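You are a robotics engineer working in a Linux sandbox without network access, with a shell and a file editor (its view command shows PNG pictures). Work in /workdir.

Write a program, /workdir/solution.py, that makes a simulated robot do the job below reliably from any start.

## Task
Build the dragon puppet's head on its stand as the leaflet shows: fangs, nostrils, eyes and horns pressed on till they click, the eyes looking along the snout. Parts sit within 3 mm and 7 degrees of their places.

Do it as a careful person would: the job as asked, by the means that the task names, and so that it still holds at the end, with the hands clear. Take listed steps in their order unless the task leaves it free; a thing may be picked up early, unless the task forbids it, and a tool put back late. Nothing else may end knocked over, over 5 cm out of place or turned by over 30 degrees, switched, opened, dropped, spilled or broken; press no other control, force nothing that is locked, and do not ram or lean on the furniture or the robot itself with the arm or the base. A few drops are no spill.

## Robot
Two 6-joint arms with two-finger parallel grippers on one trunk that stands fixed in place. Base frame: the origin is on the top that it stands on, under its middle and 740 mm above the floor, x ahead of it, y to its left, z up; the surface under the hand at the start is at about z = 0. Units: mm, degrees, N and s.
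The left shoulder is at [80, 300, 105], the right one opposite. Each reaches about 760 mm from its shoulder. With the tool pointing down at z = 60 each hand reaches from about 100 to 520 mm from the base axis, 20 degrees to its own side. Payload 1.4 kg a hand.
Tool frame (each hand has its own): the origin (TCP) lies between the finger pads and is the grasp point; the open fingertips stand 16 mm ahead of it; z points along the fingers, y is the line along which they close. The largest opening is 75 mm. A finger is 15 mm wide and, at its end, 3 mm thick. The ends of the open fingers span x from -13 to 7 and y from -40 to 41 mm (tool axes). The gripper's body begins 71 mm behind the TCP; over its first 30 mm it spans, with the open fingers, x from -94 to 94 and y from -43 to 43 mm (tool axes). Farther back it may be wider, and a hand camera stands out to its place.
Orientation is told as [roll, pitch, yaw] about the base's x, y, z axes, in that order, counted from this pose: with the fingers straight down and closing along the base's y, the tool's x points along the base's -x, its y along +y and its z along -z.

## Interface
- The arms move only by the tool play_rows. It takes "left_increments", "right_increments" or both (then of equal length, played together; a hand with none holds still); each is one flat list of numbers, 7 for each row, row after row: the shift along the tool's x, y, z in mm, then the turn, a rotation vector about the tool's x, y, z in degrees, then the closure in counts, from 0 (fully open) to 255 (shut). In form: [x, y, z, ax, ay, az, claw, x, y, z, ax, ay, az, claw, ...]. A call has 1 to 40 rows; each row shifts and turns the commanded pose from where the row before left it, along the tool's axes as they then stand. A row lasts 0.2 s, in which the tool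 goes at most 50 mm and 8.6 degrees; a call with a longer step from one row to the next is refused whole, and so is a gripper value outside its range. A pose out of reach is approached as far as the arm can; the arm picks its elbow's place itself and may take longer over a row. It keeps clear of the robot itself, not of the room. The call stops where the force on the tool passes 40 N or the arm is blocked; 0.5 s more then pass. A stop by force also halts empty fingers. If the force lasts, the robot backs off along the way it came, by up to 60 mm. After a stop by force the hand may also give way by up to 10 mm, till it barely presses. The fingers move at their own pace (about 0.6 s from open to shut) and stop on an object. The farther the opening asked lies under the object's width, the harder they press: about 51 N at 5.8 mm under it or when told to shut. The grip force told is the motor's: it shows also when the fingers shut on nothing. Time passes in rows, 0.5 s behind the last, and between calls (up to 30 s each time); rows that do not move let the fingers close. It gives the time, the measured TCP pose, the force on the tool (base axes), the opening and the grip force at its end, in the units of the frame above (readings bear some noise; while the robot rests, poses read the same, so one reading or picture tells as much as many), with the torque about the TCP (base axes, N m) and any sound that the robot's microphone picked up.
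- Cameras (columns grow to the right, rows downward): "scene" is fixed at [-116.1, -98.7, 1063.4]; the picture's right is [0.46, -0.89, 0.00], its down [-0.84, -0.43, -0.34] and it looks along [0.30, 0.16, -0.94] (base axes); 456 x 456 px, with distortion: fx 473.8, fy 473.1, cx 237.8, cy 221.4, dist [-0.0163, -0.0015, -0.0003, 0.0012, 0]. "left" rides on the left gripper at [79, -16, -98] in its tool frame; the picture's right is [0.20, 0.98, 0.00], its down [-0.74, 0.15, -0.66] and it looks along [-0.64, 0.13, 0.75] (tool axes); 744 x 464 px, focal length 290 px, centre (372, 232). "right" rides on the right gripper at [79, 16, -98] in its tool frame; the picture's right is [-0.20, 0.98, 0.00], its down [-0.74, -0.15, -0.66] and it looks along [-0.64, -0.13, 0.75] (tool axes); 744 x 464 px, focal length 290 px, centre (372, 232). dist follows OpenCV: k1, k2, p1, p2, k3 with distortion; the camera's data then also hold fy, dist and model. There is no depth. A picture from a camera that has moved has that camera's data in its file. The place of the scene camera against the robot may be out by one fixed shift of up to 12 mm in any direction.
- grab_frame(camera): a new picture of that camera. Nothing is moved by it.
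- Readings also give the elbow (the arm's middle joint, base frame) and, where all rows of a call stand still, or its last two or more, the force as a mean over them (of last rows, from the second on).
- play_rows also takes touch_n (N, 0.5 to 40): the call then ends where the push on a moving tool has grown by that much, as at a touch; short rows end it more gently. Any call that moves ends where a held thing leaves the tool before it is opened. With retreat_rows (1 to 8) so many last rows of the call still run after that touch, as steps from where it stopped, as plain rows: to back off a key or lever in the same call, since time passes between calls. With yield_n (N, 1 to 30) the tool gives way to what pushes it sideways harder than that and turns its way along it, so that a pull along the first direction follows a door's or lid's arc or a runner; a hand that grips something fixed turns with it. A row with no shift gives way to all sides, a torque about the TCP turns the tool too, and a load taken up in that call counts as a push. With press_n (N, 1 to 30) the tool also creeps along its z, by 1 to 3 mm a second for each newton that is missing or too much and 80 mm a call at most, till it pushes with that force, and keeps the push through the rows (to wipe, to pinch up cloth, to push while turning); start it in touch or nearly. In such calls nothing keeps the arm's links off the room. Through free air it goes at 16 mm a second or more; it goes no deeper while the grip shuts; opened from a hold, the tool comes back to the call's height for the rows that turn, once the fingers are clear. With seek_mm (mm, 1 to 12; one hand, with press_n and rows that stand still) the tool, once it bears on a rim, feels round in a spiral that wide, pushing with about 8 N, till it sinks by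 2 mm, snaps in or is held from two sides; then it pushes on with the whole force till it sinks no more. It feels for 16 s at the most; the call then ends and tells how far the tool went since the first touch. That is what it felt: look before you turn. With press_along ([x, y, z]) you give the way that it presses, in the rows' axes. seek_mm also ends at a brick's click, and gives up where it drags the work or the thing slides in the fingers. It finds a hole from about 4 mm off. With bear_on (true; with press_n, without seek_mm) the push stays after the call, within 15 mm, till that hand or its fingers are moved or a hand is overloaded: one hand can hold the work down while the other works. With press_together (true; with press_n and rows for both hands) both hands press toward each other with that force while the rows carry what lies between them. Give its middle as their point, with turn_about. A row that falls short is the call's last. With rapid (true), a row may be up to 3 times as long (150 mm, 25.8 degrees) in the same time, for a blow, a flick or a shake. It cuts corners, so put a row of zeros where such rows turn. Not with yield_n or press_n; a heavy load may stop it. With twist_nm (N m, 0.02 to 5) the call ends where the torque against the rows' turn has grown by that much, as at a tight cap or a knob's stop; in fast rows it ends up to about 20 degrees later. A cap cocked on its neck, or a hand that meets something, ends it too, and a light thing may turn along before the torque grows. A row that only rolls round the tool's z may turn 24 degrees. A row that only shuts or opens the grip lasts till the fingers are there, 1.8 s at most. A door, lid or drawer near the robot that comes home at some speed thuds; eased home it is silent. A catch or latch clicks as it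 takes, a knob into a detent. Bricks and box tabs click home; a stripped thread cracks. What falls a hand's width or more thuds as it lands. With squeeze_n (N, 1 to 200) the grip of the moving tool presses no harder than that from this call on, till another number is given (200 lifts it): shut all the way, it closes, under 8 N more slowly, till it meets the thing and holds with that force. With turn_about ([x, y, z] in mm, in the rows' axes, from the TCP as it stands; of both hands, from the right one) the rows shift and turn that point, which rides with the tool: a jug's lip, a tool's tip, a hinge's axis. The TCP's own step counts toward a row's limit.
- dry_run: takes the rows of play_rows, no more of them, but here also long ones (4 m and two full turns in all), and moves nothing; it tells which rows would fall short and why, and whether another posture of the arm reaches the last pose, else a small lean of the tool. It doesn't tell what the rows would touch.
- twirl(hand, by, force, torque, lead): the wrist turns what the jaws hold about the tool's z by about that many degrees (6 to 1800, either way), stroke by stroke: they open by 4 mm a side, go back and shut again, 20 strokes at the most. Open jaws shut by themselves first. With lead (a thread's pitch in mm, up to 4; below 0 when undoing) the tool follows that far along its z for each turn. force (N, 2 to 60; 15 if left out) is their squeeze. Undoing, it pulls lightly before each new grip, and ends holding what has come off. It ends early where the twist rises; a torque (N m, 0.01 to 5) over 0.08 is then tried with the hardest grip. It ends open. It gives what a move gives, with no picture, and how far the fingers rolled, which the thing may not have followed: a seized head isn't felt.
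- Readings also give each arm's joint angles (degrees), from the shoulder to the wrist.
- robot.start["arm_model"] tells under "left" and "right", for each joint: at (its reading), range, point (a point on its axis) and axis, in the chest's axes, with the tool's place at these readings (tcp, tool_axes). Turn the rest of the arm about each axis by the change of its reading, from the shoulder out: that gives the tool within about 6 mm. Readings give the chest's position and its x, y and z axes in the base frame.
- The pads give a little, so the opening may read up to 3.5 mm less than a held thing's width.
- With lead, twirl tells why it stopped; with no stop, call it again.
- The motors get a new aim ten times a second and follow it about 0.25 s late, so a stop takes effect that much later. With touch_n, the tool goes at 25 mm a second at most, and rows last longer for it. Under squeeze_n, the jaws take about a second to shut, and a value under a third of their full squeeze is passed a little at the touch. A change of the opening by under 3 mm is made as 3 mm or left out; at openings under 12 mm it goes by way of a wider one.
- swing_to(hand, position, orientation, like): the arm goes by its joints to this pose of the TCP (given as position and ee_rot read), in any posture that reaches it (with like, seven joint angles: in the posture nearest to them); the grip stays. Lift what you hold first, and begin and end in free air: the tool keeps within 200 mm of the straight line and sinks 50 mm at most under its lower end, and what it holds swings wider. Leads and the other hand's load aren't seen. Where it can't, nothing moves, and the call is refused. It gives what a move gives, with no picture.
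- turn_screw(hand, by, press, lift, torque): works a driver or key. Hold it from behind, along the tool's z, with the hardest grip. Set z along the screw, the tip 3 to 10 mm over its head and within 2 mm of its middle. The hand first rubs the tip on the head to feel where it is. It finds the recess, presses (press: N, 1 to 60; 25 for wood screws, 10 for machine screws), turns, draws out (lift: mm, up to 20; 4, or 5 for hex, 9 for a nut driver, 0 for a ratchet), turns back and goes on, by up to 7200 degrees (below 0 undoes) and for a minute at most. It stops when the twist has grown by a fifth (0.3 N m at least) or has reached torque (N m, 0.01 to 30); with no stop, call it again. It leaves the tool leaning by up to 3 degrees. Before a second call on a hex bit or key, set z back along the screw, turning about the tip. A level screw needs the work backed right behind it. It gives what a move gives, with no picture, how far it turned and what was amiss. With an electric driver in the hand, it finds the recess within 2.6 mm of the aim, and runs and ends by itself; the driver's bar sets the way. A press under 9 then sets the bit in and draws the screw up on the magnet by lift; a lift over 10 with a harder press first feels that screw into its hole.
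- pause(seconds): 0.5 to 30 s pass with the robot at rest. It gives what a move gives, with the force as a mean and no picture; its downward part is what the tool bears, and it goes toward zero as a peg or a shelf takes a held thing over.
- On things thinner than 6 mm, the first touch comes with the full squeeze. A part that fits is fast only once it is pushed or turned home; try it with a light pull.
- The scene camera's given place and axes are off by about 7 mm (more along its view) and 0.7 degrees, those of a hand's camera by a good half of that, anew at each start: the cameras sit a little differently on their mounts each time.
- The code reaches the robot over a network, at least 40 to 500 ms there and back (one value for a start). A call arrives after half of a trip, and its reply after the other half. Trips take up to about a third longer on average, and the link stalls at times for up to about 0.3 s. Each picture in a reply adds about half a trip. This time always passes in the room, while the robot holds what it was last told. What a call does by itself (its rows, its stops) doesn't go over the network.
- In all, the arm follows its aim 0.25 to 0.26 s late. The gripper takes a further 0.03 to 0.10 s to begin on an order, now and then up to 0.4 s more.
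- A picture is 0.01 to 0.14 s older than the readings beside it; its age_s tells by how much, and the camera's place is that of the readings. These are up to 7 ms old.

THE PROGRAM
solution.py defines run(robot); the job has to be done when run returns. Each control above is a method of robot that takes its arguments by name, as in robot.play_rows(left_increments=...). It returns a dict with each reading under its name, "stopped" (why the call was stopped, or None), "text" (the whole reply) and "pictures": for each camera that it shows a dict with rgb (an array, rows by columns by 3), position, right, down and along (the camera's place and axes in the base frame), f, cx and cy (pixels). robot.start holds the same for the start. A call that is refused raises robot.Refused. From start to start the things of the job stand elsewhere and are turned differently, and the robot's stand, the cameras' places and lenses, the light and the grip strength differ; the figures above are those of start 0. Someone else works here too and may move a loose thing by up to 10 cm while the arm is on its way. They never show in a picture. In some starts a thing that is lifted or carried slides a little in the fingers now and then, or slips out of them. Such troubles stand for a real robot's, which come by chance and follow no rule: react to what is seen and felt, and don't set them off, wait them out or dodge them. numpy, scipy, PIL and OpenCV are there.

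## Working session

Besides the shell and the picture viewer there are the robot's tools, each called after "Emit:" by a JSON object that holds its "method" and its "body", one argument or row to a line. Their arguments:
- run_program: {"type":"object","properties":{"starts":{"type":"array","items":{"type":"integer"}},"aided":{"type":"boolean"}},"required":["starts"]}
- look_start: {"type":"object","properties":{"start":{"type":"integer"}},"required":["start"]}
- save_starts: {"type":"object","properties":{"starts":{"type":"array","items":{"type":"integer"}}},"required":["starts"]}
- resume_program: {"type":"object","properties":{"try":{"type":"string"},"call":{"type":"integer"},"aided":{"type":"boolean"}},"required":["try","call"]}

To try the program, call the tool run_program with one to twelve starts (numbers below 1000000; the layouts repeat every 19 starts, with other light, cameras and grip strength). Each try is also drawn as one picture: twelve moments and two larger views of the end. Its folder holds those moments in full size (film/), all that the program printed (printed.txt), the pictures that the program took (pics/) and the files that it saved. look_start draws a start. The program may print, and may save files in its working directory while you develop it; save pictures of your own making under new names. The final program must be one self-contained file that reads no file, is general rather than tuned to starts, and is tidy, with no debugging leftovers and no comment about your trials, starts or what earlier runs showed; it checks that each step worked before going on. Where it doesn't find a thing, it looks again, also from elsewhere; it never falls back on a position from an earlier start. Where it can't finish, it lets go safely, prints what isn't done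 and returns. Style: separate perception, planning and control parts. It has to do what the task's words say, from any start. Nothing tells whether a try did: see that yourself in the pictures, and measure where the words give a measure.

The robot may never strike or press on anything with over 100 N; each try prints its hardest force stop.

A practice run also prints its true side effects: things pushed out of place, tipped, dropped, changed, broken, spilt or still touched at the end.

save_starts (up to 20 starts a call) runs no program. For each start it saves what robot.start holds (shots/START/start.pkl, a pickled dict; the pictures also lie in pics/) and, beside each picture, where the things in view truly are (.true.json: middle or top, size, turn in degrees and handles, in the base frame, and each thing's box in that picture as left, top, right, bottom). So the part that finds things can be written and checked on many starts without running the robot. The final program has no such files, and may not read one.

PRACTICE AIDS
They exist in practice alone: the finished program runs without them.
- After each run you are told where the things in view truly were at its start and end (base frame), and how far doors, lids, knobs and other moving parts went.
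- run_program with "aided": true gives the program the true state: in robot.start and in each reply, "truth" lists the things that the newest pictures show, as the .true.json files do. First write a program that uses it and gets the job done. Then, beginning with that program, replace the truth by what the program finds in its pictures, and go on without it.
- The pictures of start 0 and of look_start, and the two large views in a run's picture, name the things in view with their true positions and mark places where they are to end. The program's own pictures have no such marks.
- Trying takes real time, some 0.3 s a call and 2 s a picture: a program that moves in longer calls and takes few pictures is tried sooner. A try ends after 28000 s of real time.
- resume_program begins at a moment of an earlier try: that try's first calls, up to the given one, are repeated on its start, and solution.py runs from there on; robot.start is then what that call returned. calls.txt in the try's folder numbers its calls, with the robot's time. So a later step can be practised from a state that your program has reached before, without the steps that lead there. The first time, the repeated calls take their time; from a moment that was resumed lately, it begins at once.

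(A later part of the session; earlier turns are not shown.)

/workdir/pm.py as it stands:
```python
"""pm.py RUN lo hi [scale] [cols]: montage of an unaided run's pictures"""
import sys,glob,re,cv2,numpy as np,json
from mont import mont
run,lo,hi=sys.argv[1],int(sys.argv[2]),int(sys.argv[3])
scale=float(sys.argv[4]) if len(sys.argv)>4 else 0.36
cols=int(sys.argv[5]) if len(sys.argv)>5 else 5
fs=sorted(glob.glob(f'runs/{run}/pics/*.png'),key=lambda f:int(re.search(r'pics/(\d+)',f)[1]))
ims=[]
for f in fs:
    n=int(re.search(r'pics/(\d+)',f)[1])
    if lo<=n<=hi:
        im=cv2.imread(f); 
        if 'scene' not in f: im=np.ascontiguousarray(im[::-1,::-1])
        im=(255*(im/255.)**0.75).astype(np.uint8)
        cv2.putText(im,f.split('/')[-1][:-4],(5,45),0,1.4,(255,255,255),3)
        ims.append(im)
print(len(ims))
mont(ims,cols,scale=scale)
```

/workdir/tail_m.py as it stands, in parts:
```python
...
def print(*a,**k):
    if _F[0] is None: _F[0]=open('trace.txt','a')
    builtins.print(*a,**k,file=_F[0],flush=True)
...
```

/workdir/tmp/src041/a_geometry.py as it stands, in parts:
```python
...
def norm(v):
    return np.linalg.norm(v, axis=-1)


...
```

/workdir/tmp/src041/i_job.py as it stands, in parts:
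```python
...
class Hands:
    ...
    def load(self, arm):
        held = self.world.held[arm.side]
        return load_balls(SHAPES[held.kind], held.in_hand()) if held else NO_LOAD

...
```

View /workdir/tmp/b.png

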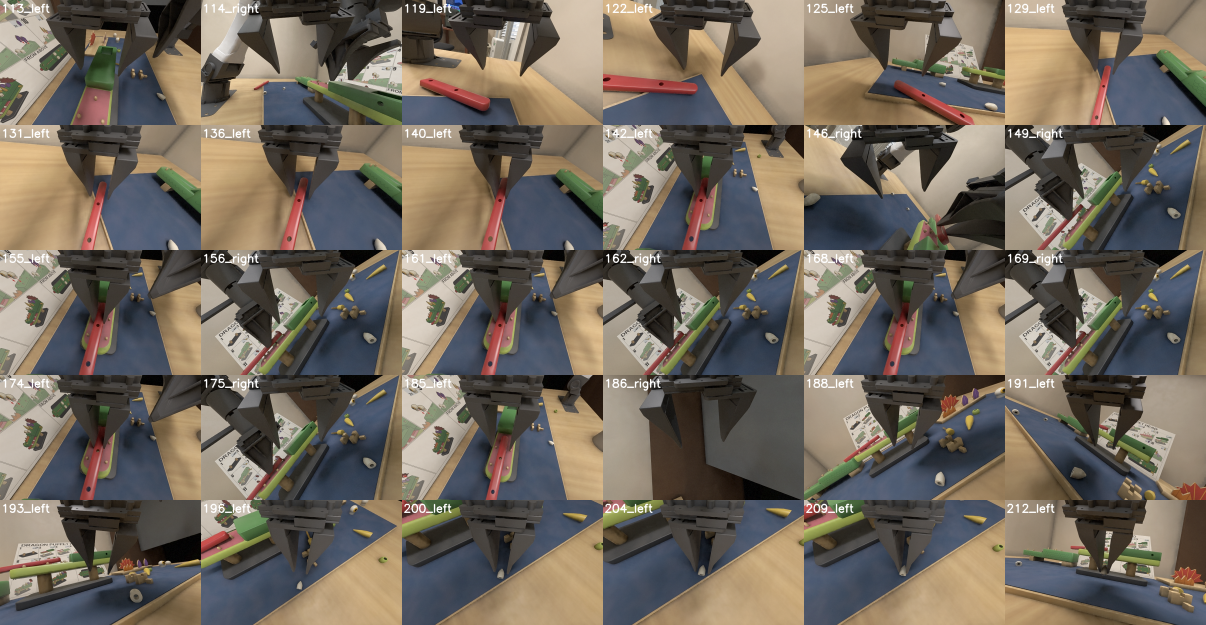

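View /workdir/runs/042_start3003/film.png

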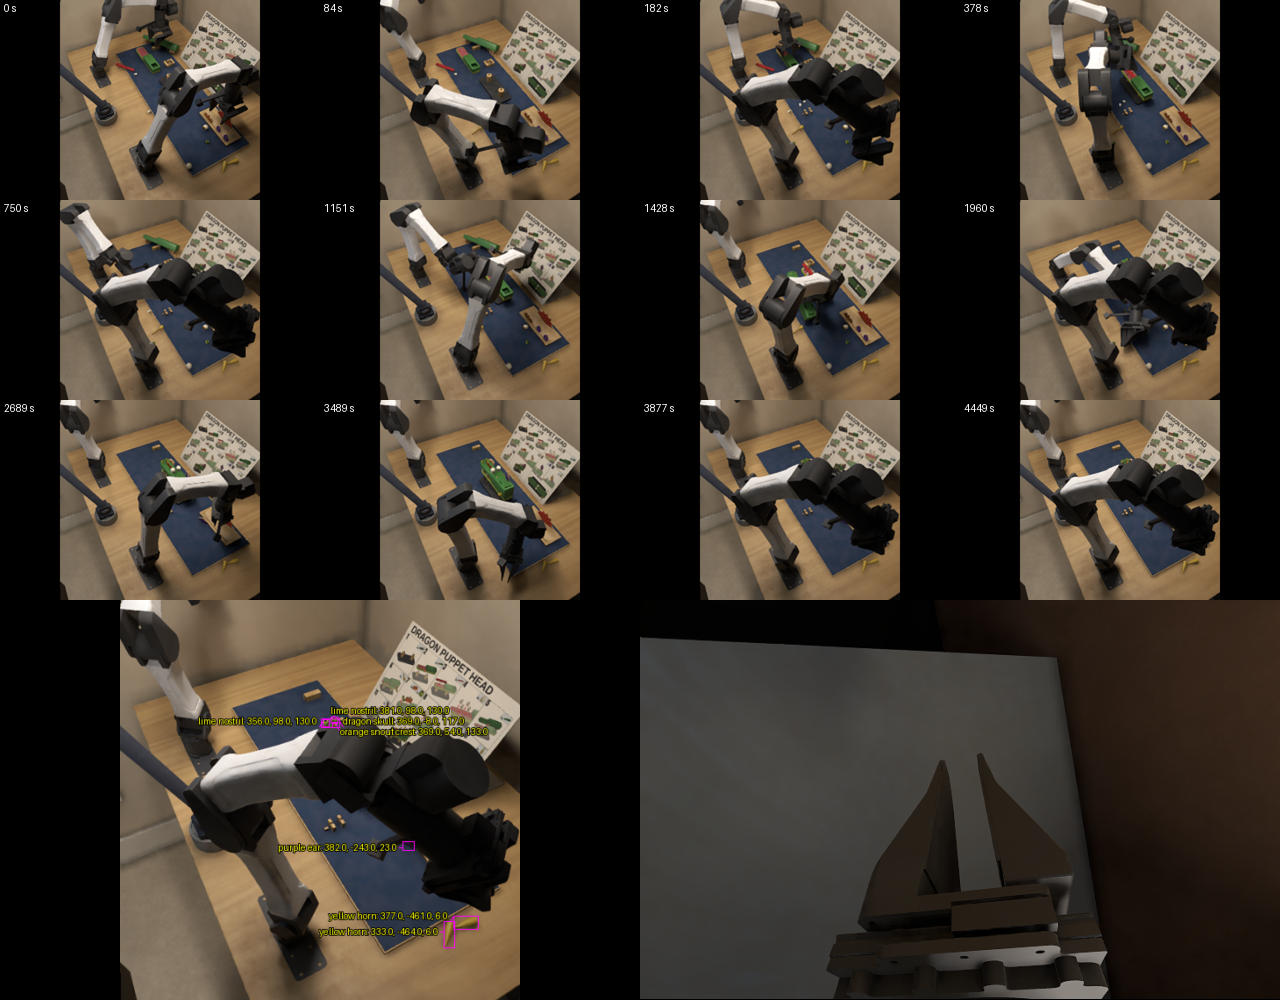

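```bash
cd /workdir && sed -n 118,124p src/c_kit.py; grep -n "TONGUE_PEGS\b" src/c_kit.py | head -2; sed -n 150,184p src/c_kit.py; sed -n 60,255p src/d_search.py
```

```text
    "jaw": jaw_shape(),
    "skull": skull_shape(),
    "tongue": Shape([Hull(slab(-61.7, 61.7, 7.9, 0, 9.1, 2, 7.4, 0.6, 0.6), "red")],
                    [hole(circle(2.7, x, count=16), 9.1, "red") for x in (-48.3, 6.7)]
                    + [bore("red", x) for x in (-48.3, 6.7)]),
    "fang": Shape([Hull(lathe([(6, 0), (6, 9), (4.4, 13.1), (1.2, 17.9)]), "white")], [bore("white")]),
    "pin": Shape([Hull(lathe([(7.9, 46.8), (7.9, 61.7), (7.1, 62.5)]), "yellow"),
30:TONGUE_PEGS = [(27.7, 0.0), (82.7, 0.0)]
73:    return Shape(hulls + pegs(FANG_PEGS, JAW_FLOOR, 5.6) + pegs(TONGUE_PEGS, JAW_FLOOR, 7.6), marks)
    return [turn(angle * Y) @ Z for angle in angles]


def rolled(*angles):
    return [turn(angle * X) @ Z for angle in angles]


# How a kind is looked for: the paints of its bulk, its own directions that may point up, the heights
# over the ground at which it may lie, and heights at which its paint then shows.
Looks = collections.namedtuple("Looks", "paints ups lifts levels")
LOOKS = {
    "stand": Looks(("slate",), [Z], [0], [10]),
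    "rack": Looks(("wood",), [Z], [0], [8]),
    "skull": Looks(("green",), rolled(*range(0, 360, 18)) + leaning(-5), [0, 8], [20, 35]),
    "jaw": Looks(("green", "olive", "pink"), rolled(0, 20, -20, 90, -90, 180), [0, 7], [10, 25]),
    "tongue": Looks(("red",), rolled(0, 90), [0], [5, 12]),
    "frill": Looks(("scarlet",), rolled(0, 90), [0, -9], [2, 20]),
    "crest": Looks(("orange",), rolled(0, 90), [0, -9], [2, 8]),
    "ear": Looks(("purple",), rolled(0, 90), [0, -9], [2, 14]),
    "pin": Looks(("yellow", "brass"), leaning(83, 90, 180), [0, 6], [8, 14]),
    "horn": Looks(("yellow",), leaning(0, 90, 98), [0], [7, 14]),
    "eye": Looks(("white", "iris"), leaning(0, 70, 100, 135, 180), [0], [13]),
    "nostril": Looks(("lime",), leaning(0, 90, 180), [0], [6]),
    "fang": Looks(("white",), leaning(0, 90, 112), [0], [6]),
}
# How many of a thing's first pieces have flat tops that parts may come to lie on.
FLAT_TOPS = {"mat": 1, "rack": 1, "stand": 1, "jaw": 2, "skull": 2}
BASES = ("jaw", "skull")
PLATES = ("crest", "ear", "frill")
SPUN = ("fang", "pin", "nostril", "horn")
TURNED = SPUN + ("eye",)
LOOK_ALIKES = (("skull",), ("jaw",), ("tongue",), ("frill",), ("crest",), ("ear",), ("pin", "horn"), ("nostril",),
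               ("eye", "fang"))

# Where a part belongs: on which base, at which pose on it, how deep it goes in, and whether it has to click.
def probes(kind):
    """The size of the cells in which a kind is looked for, points in its bulk, and points just beside it."""
    shape, paints = SHAPES[kind], LOOKS[kind].paints
    cell = float(np.clip(shape.radius / 20, 1.5, 5.0))
    hulls = [hull for hull in shape.hulls if hull.paint in paints] or shape.hulls
    skin = np.vstack([hull.skin(1.2 * cell) for hull in hulls])
    inside = np.vstack([hull.inside + (hull.skin(2 * cell) - hull.inside) * np.maximum(0, 1 - 0.8 * cell / hull.half)
                        for hull in hulls])
    around = np.vstack([skin + 1.7 * cell * unit(RANDOM.normal(size=skin.shape)) for _ in range(8)])
    around = RANDOM.permutation(around[shape.outside(around) > 1.1 * cell])[:500]
    beside = [around[(around @ up > (shape.points @ up).min())
                     & (shape.outside(around - 2.2 * cell * up) > 0.3 * cell)][:80] for up in LOOKS[kind].ups]
    return cell, RANDOM.permutation(inside)[:110], beside


def sightings(witnesses, kind, cells, ground):
    """Places among cells (a level grid) that show the kind's paint. Those that stand out most come first."""
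    floor = cells * [1, 1, 0] + ground(cells)[..., None] * Z
    sure = np.max([witnesses.painted(floor + height * Z, LOOKS[kind].paints) for height in LOOKS[kind].levels], 0)
    shape, spacing = SHAPES[kind], norm(cells[1, 0] - cells[0, 0])
    sure = cv2.GaussianBlur(sure, (0, 0), max(0.4, (shape.high - shape.low).min() / 5 / spacing))
    prominence, places = sure - cv2.GaussianBlur(sure, (0, 0), (shape.radius + 10) / spacing), []
    while sure.max() > 0.38 and len(places) < 60:
        index = np.unravel_index(sure.argmax(), sure.shape)
        place = peak = floor[index]
        for _ in range(3):
            weight = np.maximum(sure - 0.36, 0) * (norm((floor - place)[..., :2]) < shape.radius + 3)
            place = (floor * weight[..., None]).sum((0, 1)) / weight.sum()
        places.append((prominence[index], place))
        sure[np.minimum(*(norm((floor - point)[..., :2]) for point in (place, peak))) < 0.8 * shape.radius + 7] = 0
    return [place for _, place in sorted(places, key=lambda option: -option[0])]


def guesses(witnesses, kind, place, ground, reach):
    """The poses within reach of a place at which the kind fills its paint best."""
    shape, (paints, ups, lifts, _) = SHAPES[kind], LOOKS[kind]
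    cell, inside, beside = probes(kind)
    half = shape.radius + reach + 3 * cell
    across = np.arange(-half, half + cell, cell)
    origin = np.array([place[0] - half, place[1] - half, max(place[2] - 24, 0) - 2 * cell])
    tall = max(np.ptp(shape.points @ up) for up in ups) + max(lifts) + min(place[2], 24) + 20 + 5 * cell
    sure = witnesses.painted(grid(across + place[0], across + place[1], np.arange(0, tall, cell) + origin[2]), paints)
    count = 15 if kind in PLATES else 7
    steps = np.arange(-count, count + 1) * math.ceil(reach / cell / count)
    steps = grid(steps, steps, [0]).reshape(-1, 3)
    centres = place + steps[norm(steps) * cell <= reach] * cell
    yaws = turns_about(Z, np.arange(0, 360, float(np.clip(100 * cell / shape.radius, 5, 15))))
    strides = np.array(sure.strides) // sure.itemsize
    options = []
    for (number, up), lift in itertools.product(enumerate(ups), lifts):
        rotations = yaws @ turn_onto(up, Z)
        middles = level(centres[:, :2], ground(centres) + lift + shape.centre @ up - (shape.points @ up).min())
        base = ((middles - origin) / cell).round().astype(int) @ strides
        offsets = [((points - shape.centre) @ rotations.transpose(0, 2, 1) / cell).round().astype(int) @ strides
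                   for points in (inside, beside[number])]
        filled, spilt = (sure.take(offset[:, None] + base[:, None], mode="clip").mean(-1) for offset in offsets)
        score = np.where(filled > 0.4, filled - 0.7 * spilt, 0)
        for index in np.nonzero(score.max(1) > 0)[0]:
            frame = pose(rotations[index], middles[score[index].argmax()] - rotations[index] @ shape.centre)
            options.append((score[index].max(), number, frame))
    options.sort(key=lambda option: -option[0])
    chosen = []
    for score, number, frame in options:
        alike = [other for same, other in chosen if same == number]
        rivals = alike if len(ups) <= 5 or number == 0 else [other for _, other in chosen]
        wanted = len(alike) < 3 if kind in BASES and number == 0 else len(chosen) < 7 and len(alike) < 2
        promising = wanted and score > 0.55 * options[0][0]
        if not rivals or promising and all(unlikeness(kind, frame, other) > 0.25 for other in rivals):
            chosen.append((number, frame))
    return [frame for _, frame in chosen]


def unlikeness(kind, a, b):
    """How far apart two poses of a kind are, in its own radii, leaving out turns that change nothing."""
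    shape = SHAPES[kind]
    ends = shape.centre + shape.radius * (np.array([Z, -Z]) if kind in TURNED else np.eye(3))
    return min(norm(apply(a, ends) - apply(b @ same, ends)).max() for same in sameness(kind)) / shape.radius


def loose_body(kind, frame, turns=10.0, shift=8.0):
    return Body(kind, SHAPES[kind], Frame(frame, Unknown([turns] * 3 + [shift] * 3), SHAPES[kind].centre))


def try_fit(views, body, widths=(6, 4, 2.5)):
    """Fits a body that the views do not know yet, and gives its outlines. The views stay as they were."""
    plays = [view.tool.play for view in views]
    before = [play.value for play in plays]
    for view in views:
        view.bodies.append(body)
    found = adjust(views, [body], [body.frame.error] + plays, widths, most=120)
    for view, play, value in zip(views, plays, before):
        view.bodies.remove(body)
        play.value = value
    return found


def afloat(body, ground):
    """How far a body's lowest point is over the ground."""
    points = apply(body.pose(), body.shape.points)
    return (points[:, 2] - ground(points)).min()


def iris_points(found):
    return sum((outline.agreeing() & (outline.paints == "iris")).sum() for outline in found)


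def rate(views, body, ground, widths):
    """Fits a body and sets its merit: how well it agrees with the views and lies as such a thing does.

    Faint edges will do if nearly all of the outline lies on them.
    """
    found = try_fit(views, body, widths)
    share = sum(outline.agreeing().sum() for outline in found) / (6 + sum(len(outline.trust) for outline in found))
    astray = min(abs(afloat(body, ground) - lift) for lift in LOOKS[body.kind].lifts)
    likely = (body.pose()[2, 2] > 0.9) - np.clip(astray - 2.5, 0, 5)
    body.merit = max(agreement(found), share - 0.24) + 0.03 * likely
    body.sure = body.kind != "eye" or iris_points(found) > 14
    return body


def nearest_views(witnesses, point, count):
    """The views that show a point best."""
    shown = [(-weight[0], index) for index, (seen, _, weight) in enumerate(witnesses.tints(point[None])) if len(seen)]
    return [witnesses.views[index] for _, index in sorted(shown)[:count]]


def turn_gaze(views, body):
    """Spins an eye about its neck till its iris lies where the views show one."""
    ring = apply(pose(turn_onto(Z, GAZE), EYE_MIDDLE), level(circle(5.5, count=12), 10.5))
    spun = body.pose() @ poses(turns_about(Z, np.arange(0, 360, 8.0)), np.zeros(3))
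    points = ring @ spun[:, :3, :3].transpose(0, 2, 1) + spun[:, None, :3, 3]
    score = np.zeros(len(spun))
    for view in views:
        pixels, depth = view.project(points)
        facing = (unit(points - apply(body.pose(), EYE_MIDDLE)) * unit(view.eye() - points)).sum(-1) > 0.25
        tints, seen = tint(view.colours(pixels)), facing * view.frames(pixels, depth)
        score += ((likeness(tints, "iris") - 0.5 * likeness(tints, "white")) * seen).sum(1)
    return loose_body("eye", spun[score.argmax()])


def recognise(witnesses, kind, place, ground, reach):
    """The body of this kind that suits the pictures best near a place, or None. Its merit is 0 to 1."""
    first = max(6.0, 2.4 * probes(kind)[0])
    options = []
    for frame in guesses(witnesses, kind, place, ground, reach):
        body = loose_body(kind, frame)
        views = nearest_views(witnesses, body.centre(), 7)
        if kind == "eye":
            body = turn_gaze(views, body)
        options.append(rate(views, body, ground, np.geomspace(first, 2.5, 3 + (first > 8))))
    return max(options, key=lambda body: body.merit, default=None)


def discover(witnesses, wanted, cells, ground, plausible):
    """Bodies among the cells, up to the wanted number of each of some look-alike kinds. The witnesses learn them."""
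    options = [recognise(witnesses, kind, place, ground, 6 + 0.5 * SHAPES[kind].radius)
               for kind in wanted if wanted[kind]
               for place in sightings(witnesses, kind, cells, ground)[:sum(wanted.values()) + 7]]
    bodies = []
    for body in sorted(filter(plausible, filter(None, options)), key=lambda body: -body.merit):
        apart = all(other.shape.outside(apply(inverse(other.pose()) @ body.pose(), probes(body.kind)[1])).min() > -0.5
                    for other in bodies)
        if body.merit > 0.28 and apart and sum(other.kind == body.kind for other in bodies) < wanted[body.kind]:
            bodies.append(body)
            witnesses.add(body)
    return bodies


def find_leaflet(views, mat):
    """The leaflet, which leans somewhere behind the mat, or None."""
    options = []
    for x, y in itertools.product((35, 90), (0, -70, 70, -140, 140)):
        body = loose_body("leaflet", mat @ pose(turn(30 * Y), [MAT_HALF[0] + x, y, -MAT_TOP]))
        body.frame.error = Unknown([0.01, 2, 6, 40, 60, 1])
        body.merit = agreement(try_fit(views, body, (30, 18, 10, 5, 3)))
        options.append(body)
        if body.merit > 0.4:
            break
    return max((body for body in options if body.merit > 0.25), key=lambda body: body.merit, default=None)


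def wooden_blocks(witnesses, cells):
    """Boxes round whatever wood stands on the cells (a level grid) and is not a known body."""
    heights = np.arange(3.0, 46.0, 3.0)
    wood = witnesses.painted(cells[:, :, None] + heights[:, None] * Z, ("wood",)) > 0.55
    tops = np.where(wood[..., :2].any(-1), 3.0 + 3.0 * wood.sum(-1), 0)
    count, labels = cv2.connectedComponents(cv2.dilate((tops > 0).astype(np.uint8), np.ones((3, 3), np.uint8)))
    boxes = []
    for label in range(1, count):
        inside = (labels == label) & (tops > 0)
        if inside.sum() > 3 and np.percentile(tops[inside], 75) > 7:
            centre, size, yaw = cv2.minAreaRect(cells[inside][:, :2].astype(np.float32))
            x, y = np.array(size) / 2 + 2.5
            shape = Shape([Hull(block(-x, x, -y, y, 0, np.percentile(tops[inside], 75) + 2))])
            boxes.append(Body("block", shape, Frame(pose(turn(yaw * Z), [*centre, cells[0, 0, 2]]))))
    return boxes
```

```bash
cd /workdir && python3 - <<'EOF'
import cv2,numpy as np
def im(f): 
    x=cv2.imread(f)[::-1,::-1]; return np.ascontiguousarray((255*(x/255.)**.75).astype(np.uint8))
r='runs/042_start3002/pics/'
a=[cv2.resize(im(r+n+'.png'),(600,374)) for n in ('119_left','122_left','125_left','185_left')]
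cv2.imwrite('tmp/b.png',np.vstack([np.hstack(a[:2]),np.hstack(a[2:])]))
EOF
ls runs/042_start3006/pics/*.png | sed 's/.*\///' | sort -n | tail -1; ls runs/042_start3006/film; grep -n " 3[0-9][0-9][0-9]\.[0-9] s" runs/042_start3006/calls.txt | awk 'NR%40==0' | cut -d: -f2 | tr '\n' ';'; python3 pm.py 042_start3006 1440 1600 0.27 6
```

```text
1824_right.png
00_0s.png
01_66s.png
02_200s.png
03_335s.png
04_679s.png
05_1047s.png
06_1438s.png
07_1776s.png
08_2432s.png
09_2993s.png
10_3874s.png
11_4199s.png
1345 3098.8 s play_rows;1385 3160.2 s play_rows;1425 3255.1 s play_rows;1465 3367.3 s play_rows;1505 3471.1 s grab_frame;1545 3583.2 s play_rows;1585 3703.9 s grab_frame;1625 3812.2 s play_rows;1665 3938.2 s grab_frame;55
```

View /workdir/tmp/b.png

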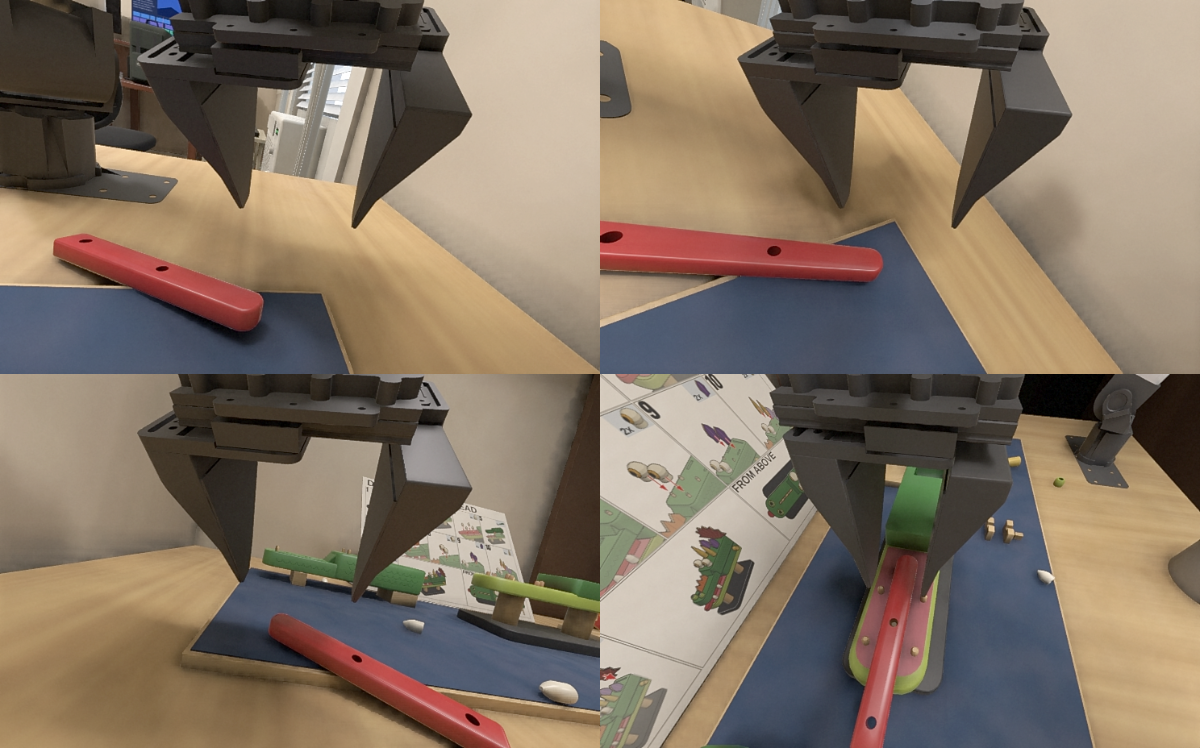

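View /workdir/tmp/a.png

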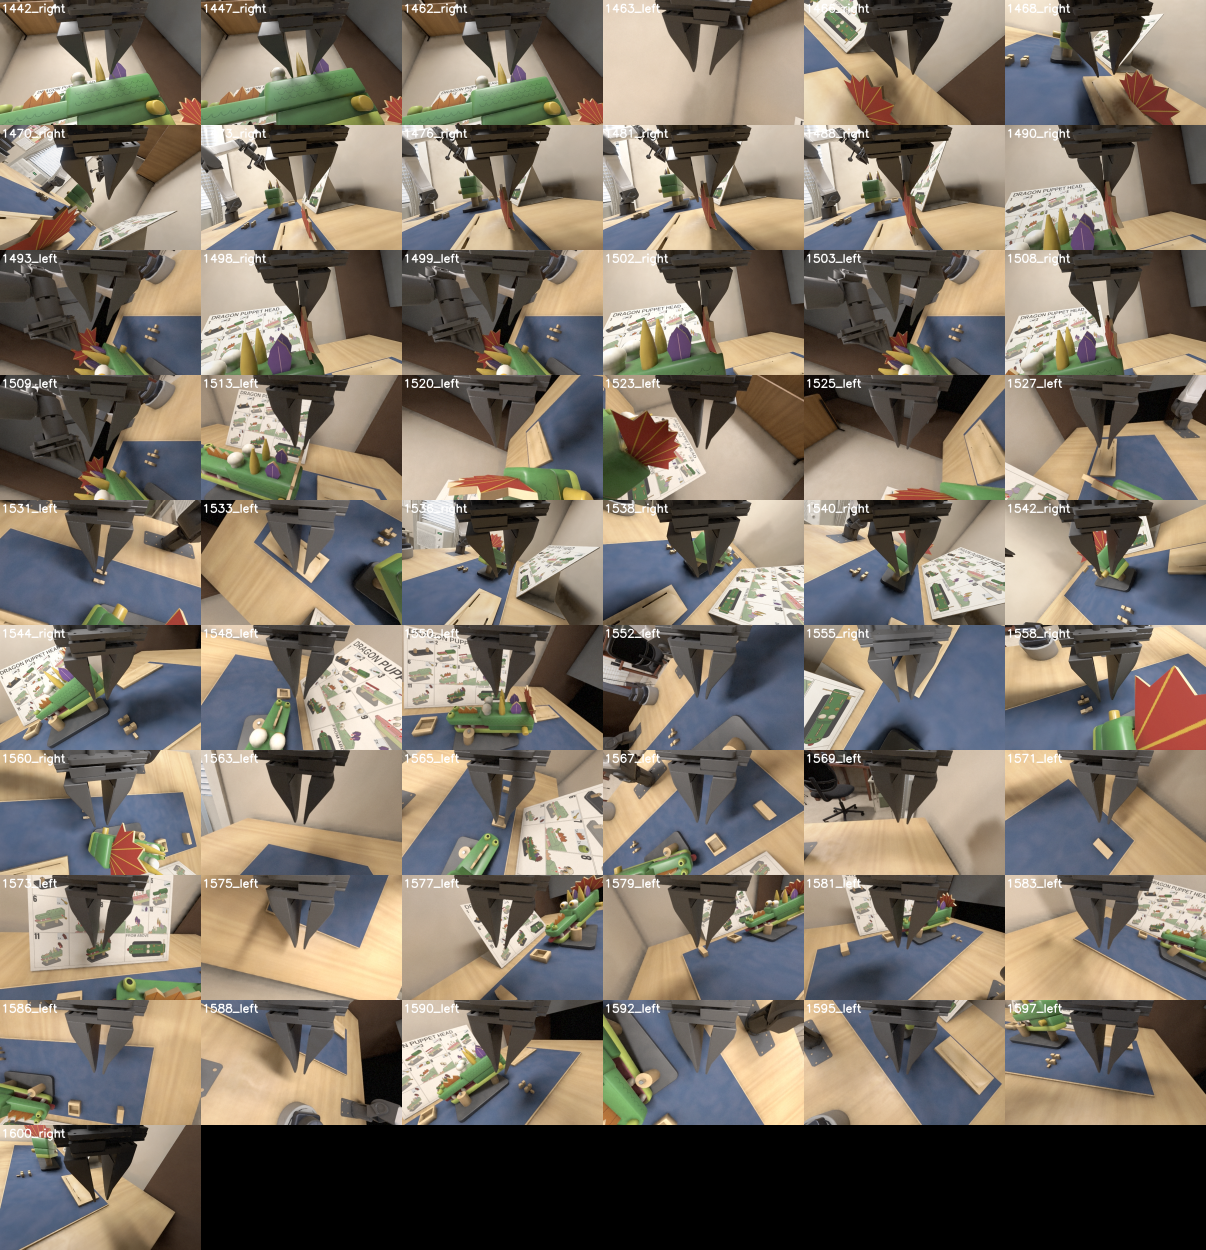

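```bash
cd /workdir && python3 - <<'EOF'
import cv2,numpy as np,json
def im(f): 
    x=cv2.imread(f)[::-1,::-1]; return np.ascontiguousarray((255*(x/255.)**.75).astype(np.uint8))
r='runs/042_start3006/pics/'
a=[cv2.resize(im(r+n+'.png'),(600,374)) for n in ('1508_right','1509_left','1513_left','1520_left')]
cv2.imwrite('tmp/b.png',np.vstack([np.hstack(a[:2]),np.hstack(a[2:])]))
for n in ('1508_right','1509_left','1513_left','1520_left'):
    j=json.load(open(r+n+'.json')); print(n,{k:(np.round(v,2).tolist() if k in('position','along','right') else v) for k,v in j.items() if k in ('position','along','right')})
EOF
sed -n 1428,1456p runs/042_start3006/calls.txt | tr '\n' ';'; echo; ls runs/042_start3003/pics/*.png | sed 's/.*\///' | sort -n | tail -1; python3 pm.py 042_start3003 1130 1235 0.27 6
```

```text
1508_right {'position': [226.8, 104.8, 211.0], 'right': [0.15, 0.96, 0.22], 'along': [0.99, -0.16, 0.02]}
1509_left {'position': [291.6, 308.8, 199.1], 'right': [0.4, -0.1, 0.91], 'along': [-0.08, -0.99, -0.07]}
1513_left {'position': [269.2, 66.7, 280.1], 'right': [-0.19, 0.98, -0.11], 'along': [0.87, 0.11, -0.48]}
1520_left {'position': [274.0, 145.8, 208.0], 'right': [0.43, 0.14, 0.89], 'along': [0.67, -0.71, -0.21]}
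1428 3259.9 s play_rows;1429 3260.0 s grab_frame;1430 3260.3 s grab_frame;1431 3263.1 s play_rows;1432 3264.9 s play_rows;1433 3265.1 s grab_frame;1434 3265.3 s grab_frame;1435 3266.8 s play_rows;1436 3268.1 s play_rows;1437 3269.6 s play_rows;1438 3272.8 s play_rows;1439 3273.0 s grab_frame;1440 3273.2 s grab_frame;1441 3279.4 s play_rows;1442 3280.9 s play_rows;1443 3291.6 s play_rows;1444 3291.8 s grab_frame;1445 3296.3 s play_rows;1446 3297.6 s play_rows;1447 3298.9 s play_rows;1448 3302.9 s play_rows;1449 3304.6 s play_rows;1450 3311.8 s play_rows;1451 3311.9 s grab_frame;1452 3318.9 s play_rows;1453 3319.1 s grab_frame;1454 3327.5 s play_rows;1455 3327.7 s grab_frame;1456 3332.3 s play_rows;
1774_right.png
37
```

View /workdir/tmp/b.png

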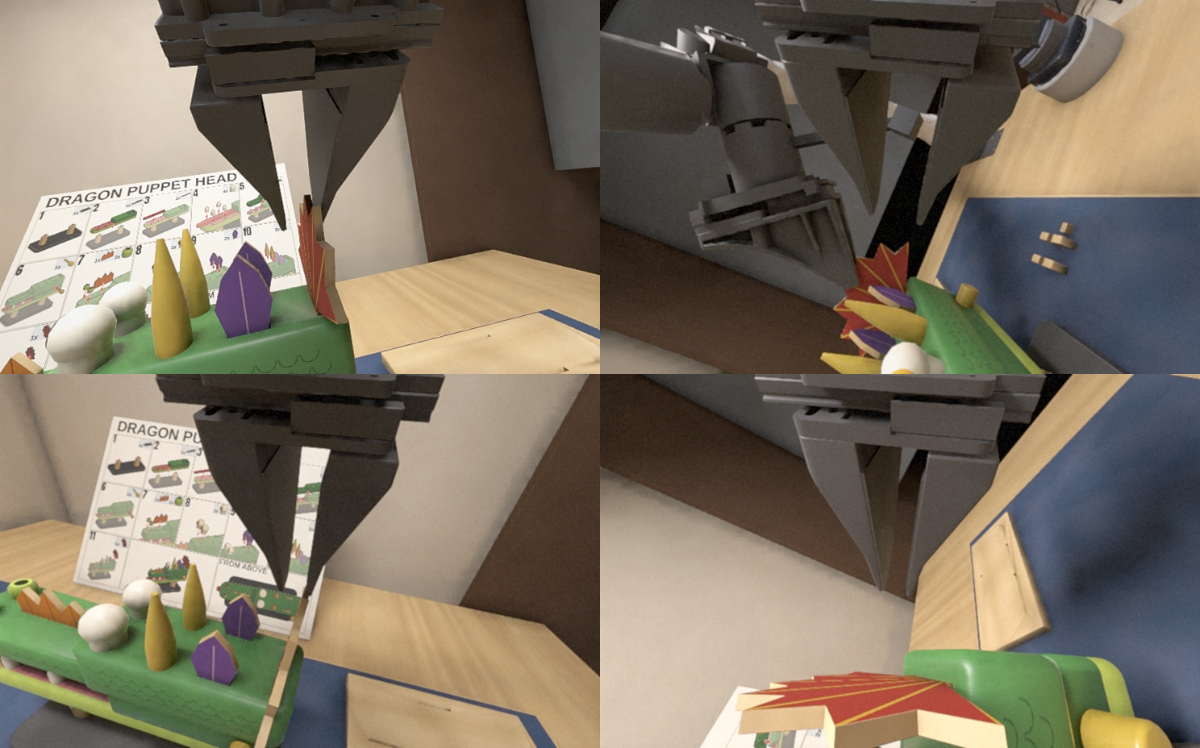

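View /workdir/tmp/a.png

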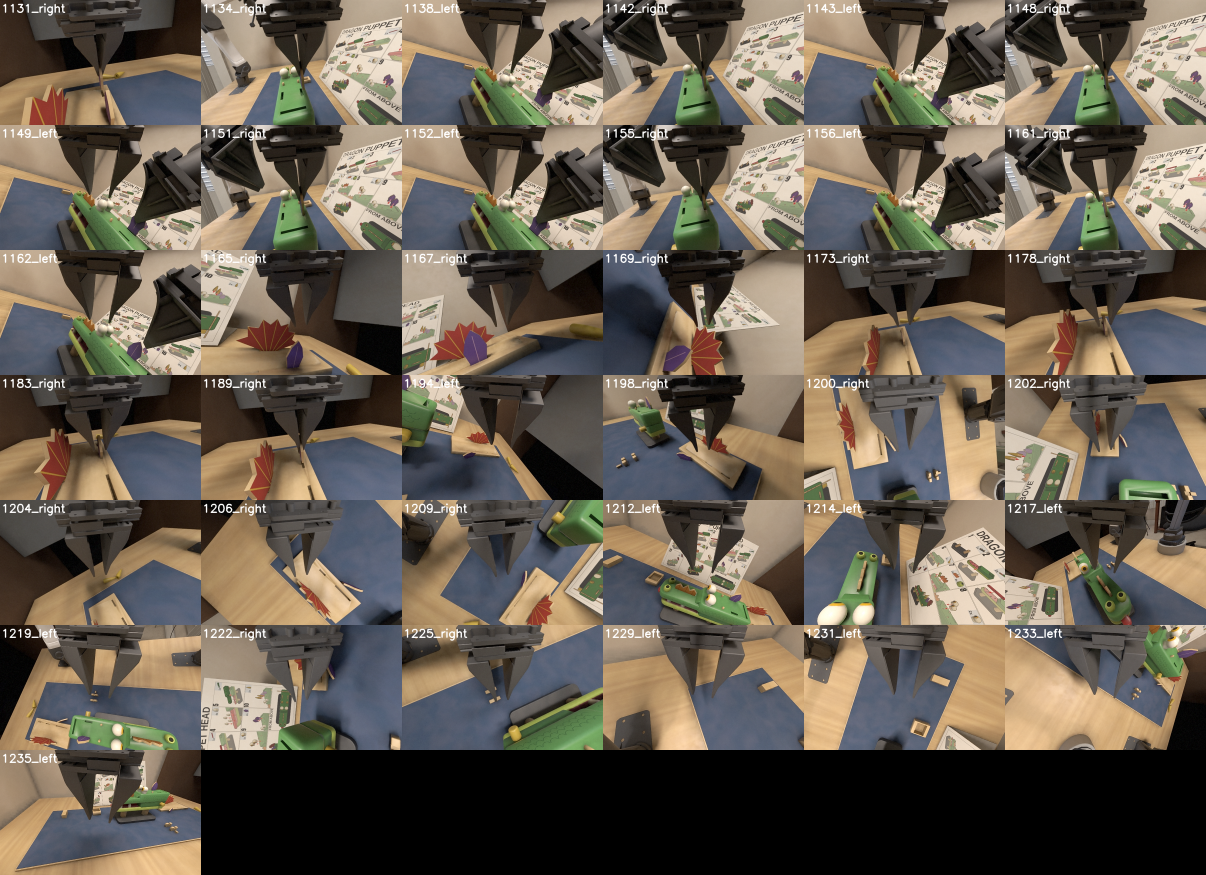

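```bash
cd /workdir && cat devsrc.py | head -30; for r in runs/03[23]_start*; do echo -n "${r#runs/} T:"; grep -h "CHECK tongue" $r/trace.txt | awk '{printf " %s",$3}'; echo -n " F:"; grep -h "CHECK frill" $r/trace.txt | sed -E 's/CHECK frill ([0-9.]+) \[[^]]*\] ([0-9.]+).*/\1\/\2/' | tr '\n' ' '; echo -n " E:";  grep -h "CHECK ear" $r/trace.txt | sed -E 's/CHECK ear ([0-9.]+) \[[^]]*\] ([0-9.]+).*/\2/' | tr '\n' ' '; echo -n " C:";  grep -h "CHECK crest" $r/trace.txt | sed -E 's/CHECK crest ([0-9.]+) \[[^]]*\] ([0-9.]+).*/\2/' | tr '\n' ' '; echo; done; cat runs/042_start3002/pics/119_left.json | head -c 600
```

```text
import glob,sys
def dev_source(d='src'):
    s=''.join(open(f).read() for f in sorted(glob.glob(d+'/*.py')))
    for mark,line in [
        ('        body.rise = max(seat.pose','        print("CHECK", seat.kind, round(merit, 2), body.frame.error.value.round(1), round(astray, 1), base.frame.error.value.round(1))\n'),
        ('        return [body for body, merit in zip(small, merits)','''        print("FINAL", *[f"{body.kind}{merit * 100:.0f}" for body, merit in zip(small, merits)])\n'''),
        ('        best = max(filter(None, options), key=','''        print("REVIEW", *[f"{o.kind}{o.merit * 100:.0f}/{o.pose()[2, 2]:.1f}{'' if o.sure else '?'}" for o in options if o])\n''')]:
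        assert s.count(mark)==1,mark
        s=s.replace(mark,line+mark)
    return s
if __name__=='__main__': sys.stdout.write(dev_source())
032_start1 T: 0.58 F:0.58/1.6 0.42/1.4  E:0.7 1.0  C:0.3 
032_start11 T: 0.49 F:0.56/0.7 0.54/0.9  E:1.5 0.5  C:0.5 
032_start14 T: 0.45 F:0.51/0.9 0.57/0.8  E:0.7 2.0  C:0.5 
032_start15 T: 0.46 F:0.7/3.9 0.0/0.0 0.48/1.1  E:0.5 2.4  C:1.2 1.2 
032_start18 T: 0.65 F:0.55/1.4 0.47/1.5  E:1.1 0.4  C:1.7 
032_start2 T: 0.52 F:0.52/4.2 0.65/4.3 0.31/4.1 0.57/4.9 0.0/0.0 0.52/1.1 0.46/1.3  E:1.3 0.6  C:2.0 
032_start21 T: 0.63 F:0.22/2.2 0.48/2.7 0.44/1.3  E:0.6 1.0  C:0.7 
032_start3 T: 0.44 0.47 F:0.62/1.0  E:0.7 1.1  C:1.5 
032_start4 T: 0.52 F: E: C:1.9 
032_start6 T: 0.51 0.48 F:0.62/5.1 0.38/5.6 0.34/3.8 0.47/5.0 0.62/5.7  E:0.5 1.2  C:0.8 
032_start7 T: 0.61 F:0.51/0.9  E:0.9 0.7  C:1.2 
032_start9 T: 0.5 F:0.63/1.5 0.54/1.2  E:1.2 0.6  C:1.5 
033_start14 T: 0.44 0.49 F:0.7/1.3 0.61/1.1  E:0.6 1.6  C:0.3 
033_start18 T: 0.48 F:0.6/1.0  E:1.1 0.9 3.1  C:0.7 
033_start31 T: 0.61 F:0.6/4.0 0.47/0.6  E:0.5 0.7  C:0.3 
033_start38 T: 0.69 F:0.58/1.5  E:0.9 0.8  C:1.5 
033_start4 T: 0.49 F:0.59/0.9 0.35/5.1 0.7/6.7 0.0/0.0 0.72/5.8 0.0/0.0 0.68/5.2 0.59/5.4  E:0.4 1.8 3.2 2.6 3.1 3.2 0.0 1.7 3.5  C:0.5 
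033_start43 T: 0.41 F:0.45/1.0 0.32/1.1  E:1.3 0.8  C:0.9 
033_start46 T: 0.43 0.41 F:0.49/0.6  E:1.3 1.5  C:0.7 
033_start48 T: 0.42 0.46 F:0.53/0.4  E:1.0 0.8  C:0.2 
033_start50 T: 0.39 0.45 F:0.66/3.3 0.49/1.8  E:0.6 0.8  C:0.7 
033_start51 T: 0.55 F:0.61/0.9 0.58/1.5  E:2.0 0.6  C:0.8 
033_start54 T: 0.46 F:0.39/0.7  E:0.5 1.0  C:0.3 
033_start55 T: 0.42 F:0.56/1.3 0.6/2.0  E:1.0 1.3  C:0.2 
{"position": [291.2, 464.6, 110.9], "right": [-0.2527, -0.9327, -0.2574], "down": [-0.3591, -0.1566, 0.9201], "along": [-0.8985, 0.3249, -0.2953], "f": 289.6, "cx": 372.0, "cy": 232.0, "age_s": 0.044}
```

```bash
cd /workdir && python3 - <<'EOF'
import cv2,numpy as np,json,glob
r='runs/042_start3003/pics/'; P=np.array([382,-243,23.]); out=[]
fs=sorted(glob.glob(r+'*t.png'),key=lambda f:int(f.split('/')[-1].split('_')[0]))
opts=[]
for f in fs:
    n=int(f.split('/')[-1].split('_')[0])
    if n<1194: continue
    j=json.load(open(f[:-4]+'.json')); d=P-np.array(j['position']); c=np.array([d@j['right'],d@j['down'],d@j['along']])
    if c[2]<30: continue
    u,v=j['cx']+j['f']*c[0]/c[2],j['cy']+j['f']*c[1]/c[2]
    if 60<u<684 and 60<v<330: opts.append((np.linalg.norm(d),f,u,v,c[2],j,n))
for _,f,u,v,z,j,n in sorted(opts,key=lambda o:o[0])[:10]:
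    M=cv2.getRotationMatrix2D((u,v),180,2.6*z/j['f']); M[:,2]+=[120-u,120-v]
    im=cv2.warpAffine(cv2.imread(f),M,(240,240),flags=cv2.INTER_CUBIC); im=(255*(im/255.)**.7).astype(np.uint8); cv2.putText(im,str(n),(3,14),0,.5,(255,255,255),1); out.append(im)
cv2.imwrite('tmp/a.png',np.vstack([np.hstack(out[:5]),np.hstack(out[5:10])]))
EOF
grep -n "def plate\|def ear\|\"ear\":\|\"frill\":\|\"crest\":" -A3 src/c_kit.py | sed -n 1,40p
```

```text
54:def plate(half, paint, cores):
55-    """An upright 4 mm plate, from one half of its outline and the convex pieces that fill it."""
56-    x, z = np.array(mirrored(half), float).T
57-    faces = [Mark(np.c_[-s * x, np.full(len(x), 2.0 * s), z], s * Y, paint, closed=False) for s in (1, -1)]
--
126:    "crest": plate([(28, 0), (28, 21.7), (18.7, 32.7), (9.3, 21.7), (0, 37.6)], "orange",
127-                   [rectangle(-27.5, 27.5, 0, 21.5)] + [[(x - 8.8, 21), (x + 8.8, 21), (x, z)] for x, z in CREST_TIPS]),
128-    "nostril": Shape([Hull(lathe([(7.5, 0), (7.9, 3.8), (7.9, 8.8), (5.9, 12)]), "lime")],
129-                     [hole(circle(3.7), 12.0, "lime"), bore("lime")]),
--
131:    "ear": plate(EAR_OUTLINE, "purple", [np.multiply(mirrored(EAR_OUTLINE), [0.95, 0.98])]),
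132-    "horn": Shape([Hull(lathe([(8, 0), (8, 15.6), (5.9, 30.5), (1.5, 51.8)]), "yellow")], [bore("yellow")]),
133:    "frill": frill_shape(),
134-}
135-
136-FINGERS = {s: finger_shape(s) for s in (1, -1)}
--
166:    "frill": Looks(("scarlet",), rolled(0, 90), [0, -9], [2, 20]),
167:    "crest": Looks(("orange",), rolled(0, 90), [0, -9], [2, 8]),
168:    "ear": Looks(("purple",), rolled(0, 90), [0, -9], [2, 14]),
169-    "pin": Looks(("yellow", "brass"), leaning(83, 90, 180), [0, 6], [8, 14]),
170-    "horn": Looks(("yellow",), leaning(0, 90, 98), [0], [7, 14]),
171-    "eye": Looks(("white", "iris"), leaning(0, 70, 100, 135, 180), [0], [13]),
--
226:    "crest": [Zone(Y, 4.0, np.vstack([patch((-14, 14), 0, (11, 21)), patch((-3, 3), 0, (23, 31))]), 45, 0),
227-              Zone(Y, 4.0, np.vstack([patch((-27, 27), 0, (1, 21)), patch((16, 22), 0, (23, 27)),
228-                                      patch((-22, -16), 0, (23, 27))]), 45, 0.7),
229-              Zone(X, 56.0, patch(0, (-1, 1), (1, 21)), 9, 1)],
230:    "ear": [Zone(Y, 4.0, patch((-8, 8), 0, (16, 38)), 50, 0), Zone(X, 27.8, patch(0, (-1, 1), (21, 27)), 8, 1)],
231:    "frill": [Zone(Y, 4.0, patch((-14, 14), 0, (25, 57)), 70, 0), Zone(Y, 4.0, patch((-42, 42), 0, (15, 39)), 70, 1),
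232-              Zone(X, 35.8, patch(0, (-1, 1), (1, 9)), 10, 1)],
233-}
234-
--
240:             "crest": 9.6, "ear": 9.6, "frill": 9.6}
241-
242-# Where a hand may hold a base down while a part is pressed on beyond the stand's front post, or its rear one.
243-HOLDS = {("jaw", 1): patch((-68, -35), (-3, 3), JAW_TOP), ("jaw", -1): patch((-20, 0), (-3, 3), JAW_TOP),
--
251:         "crest": [(Z, 0), (Y, 0)], "ear": [(Y, 0)], "frill": [(Y, 0)]}
```

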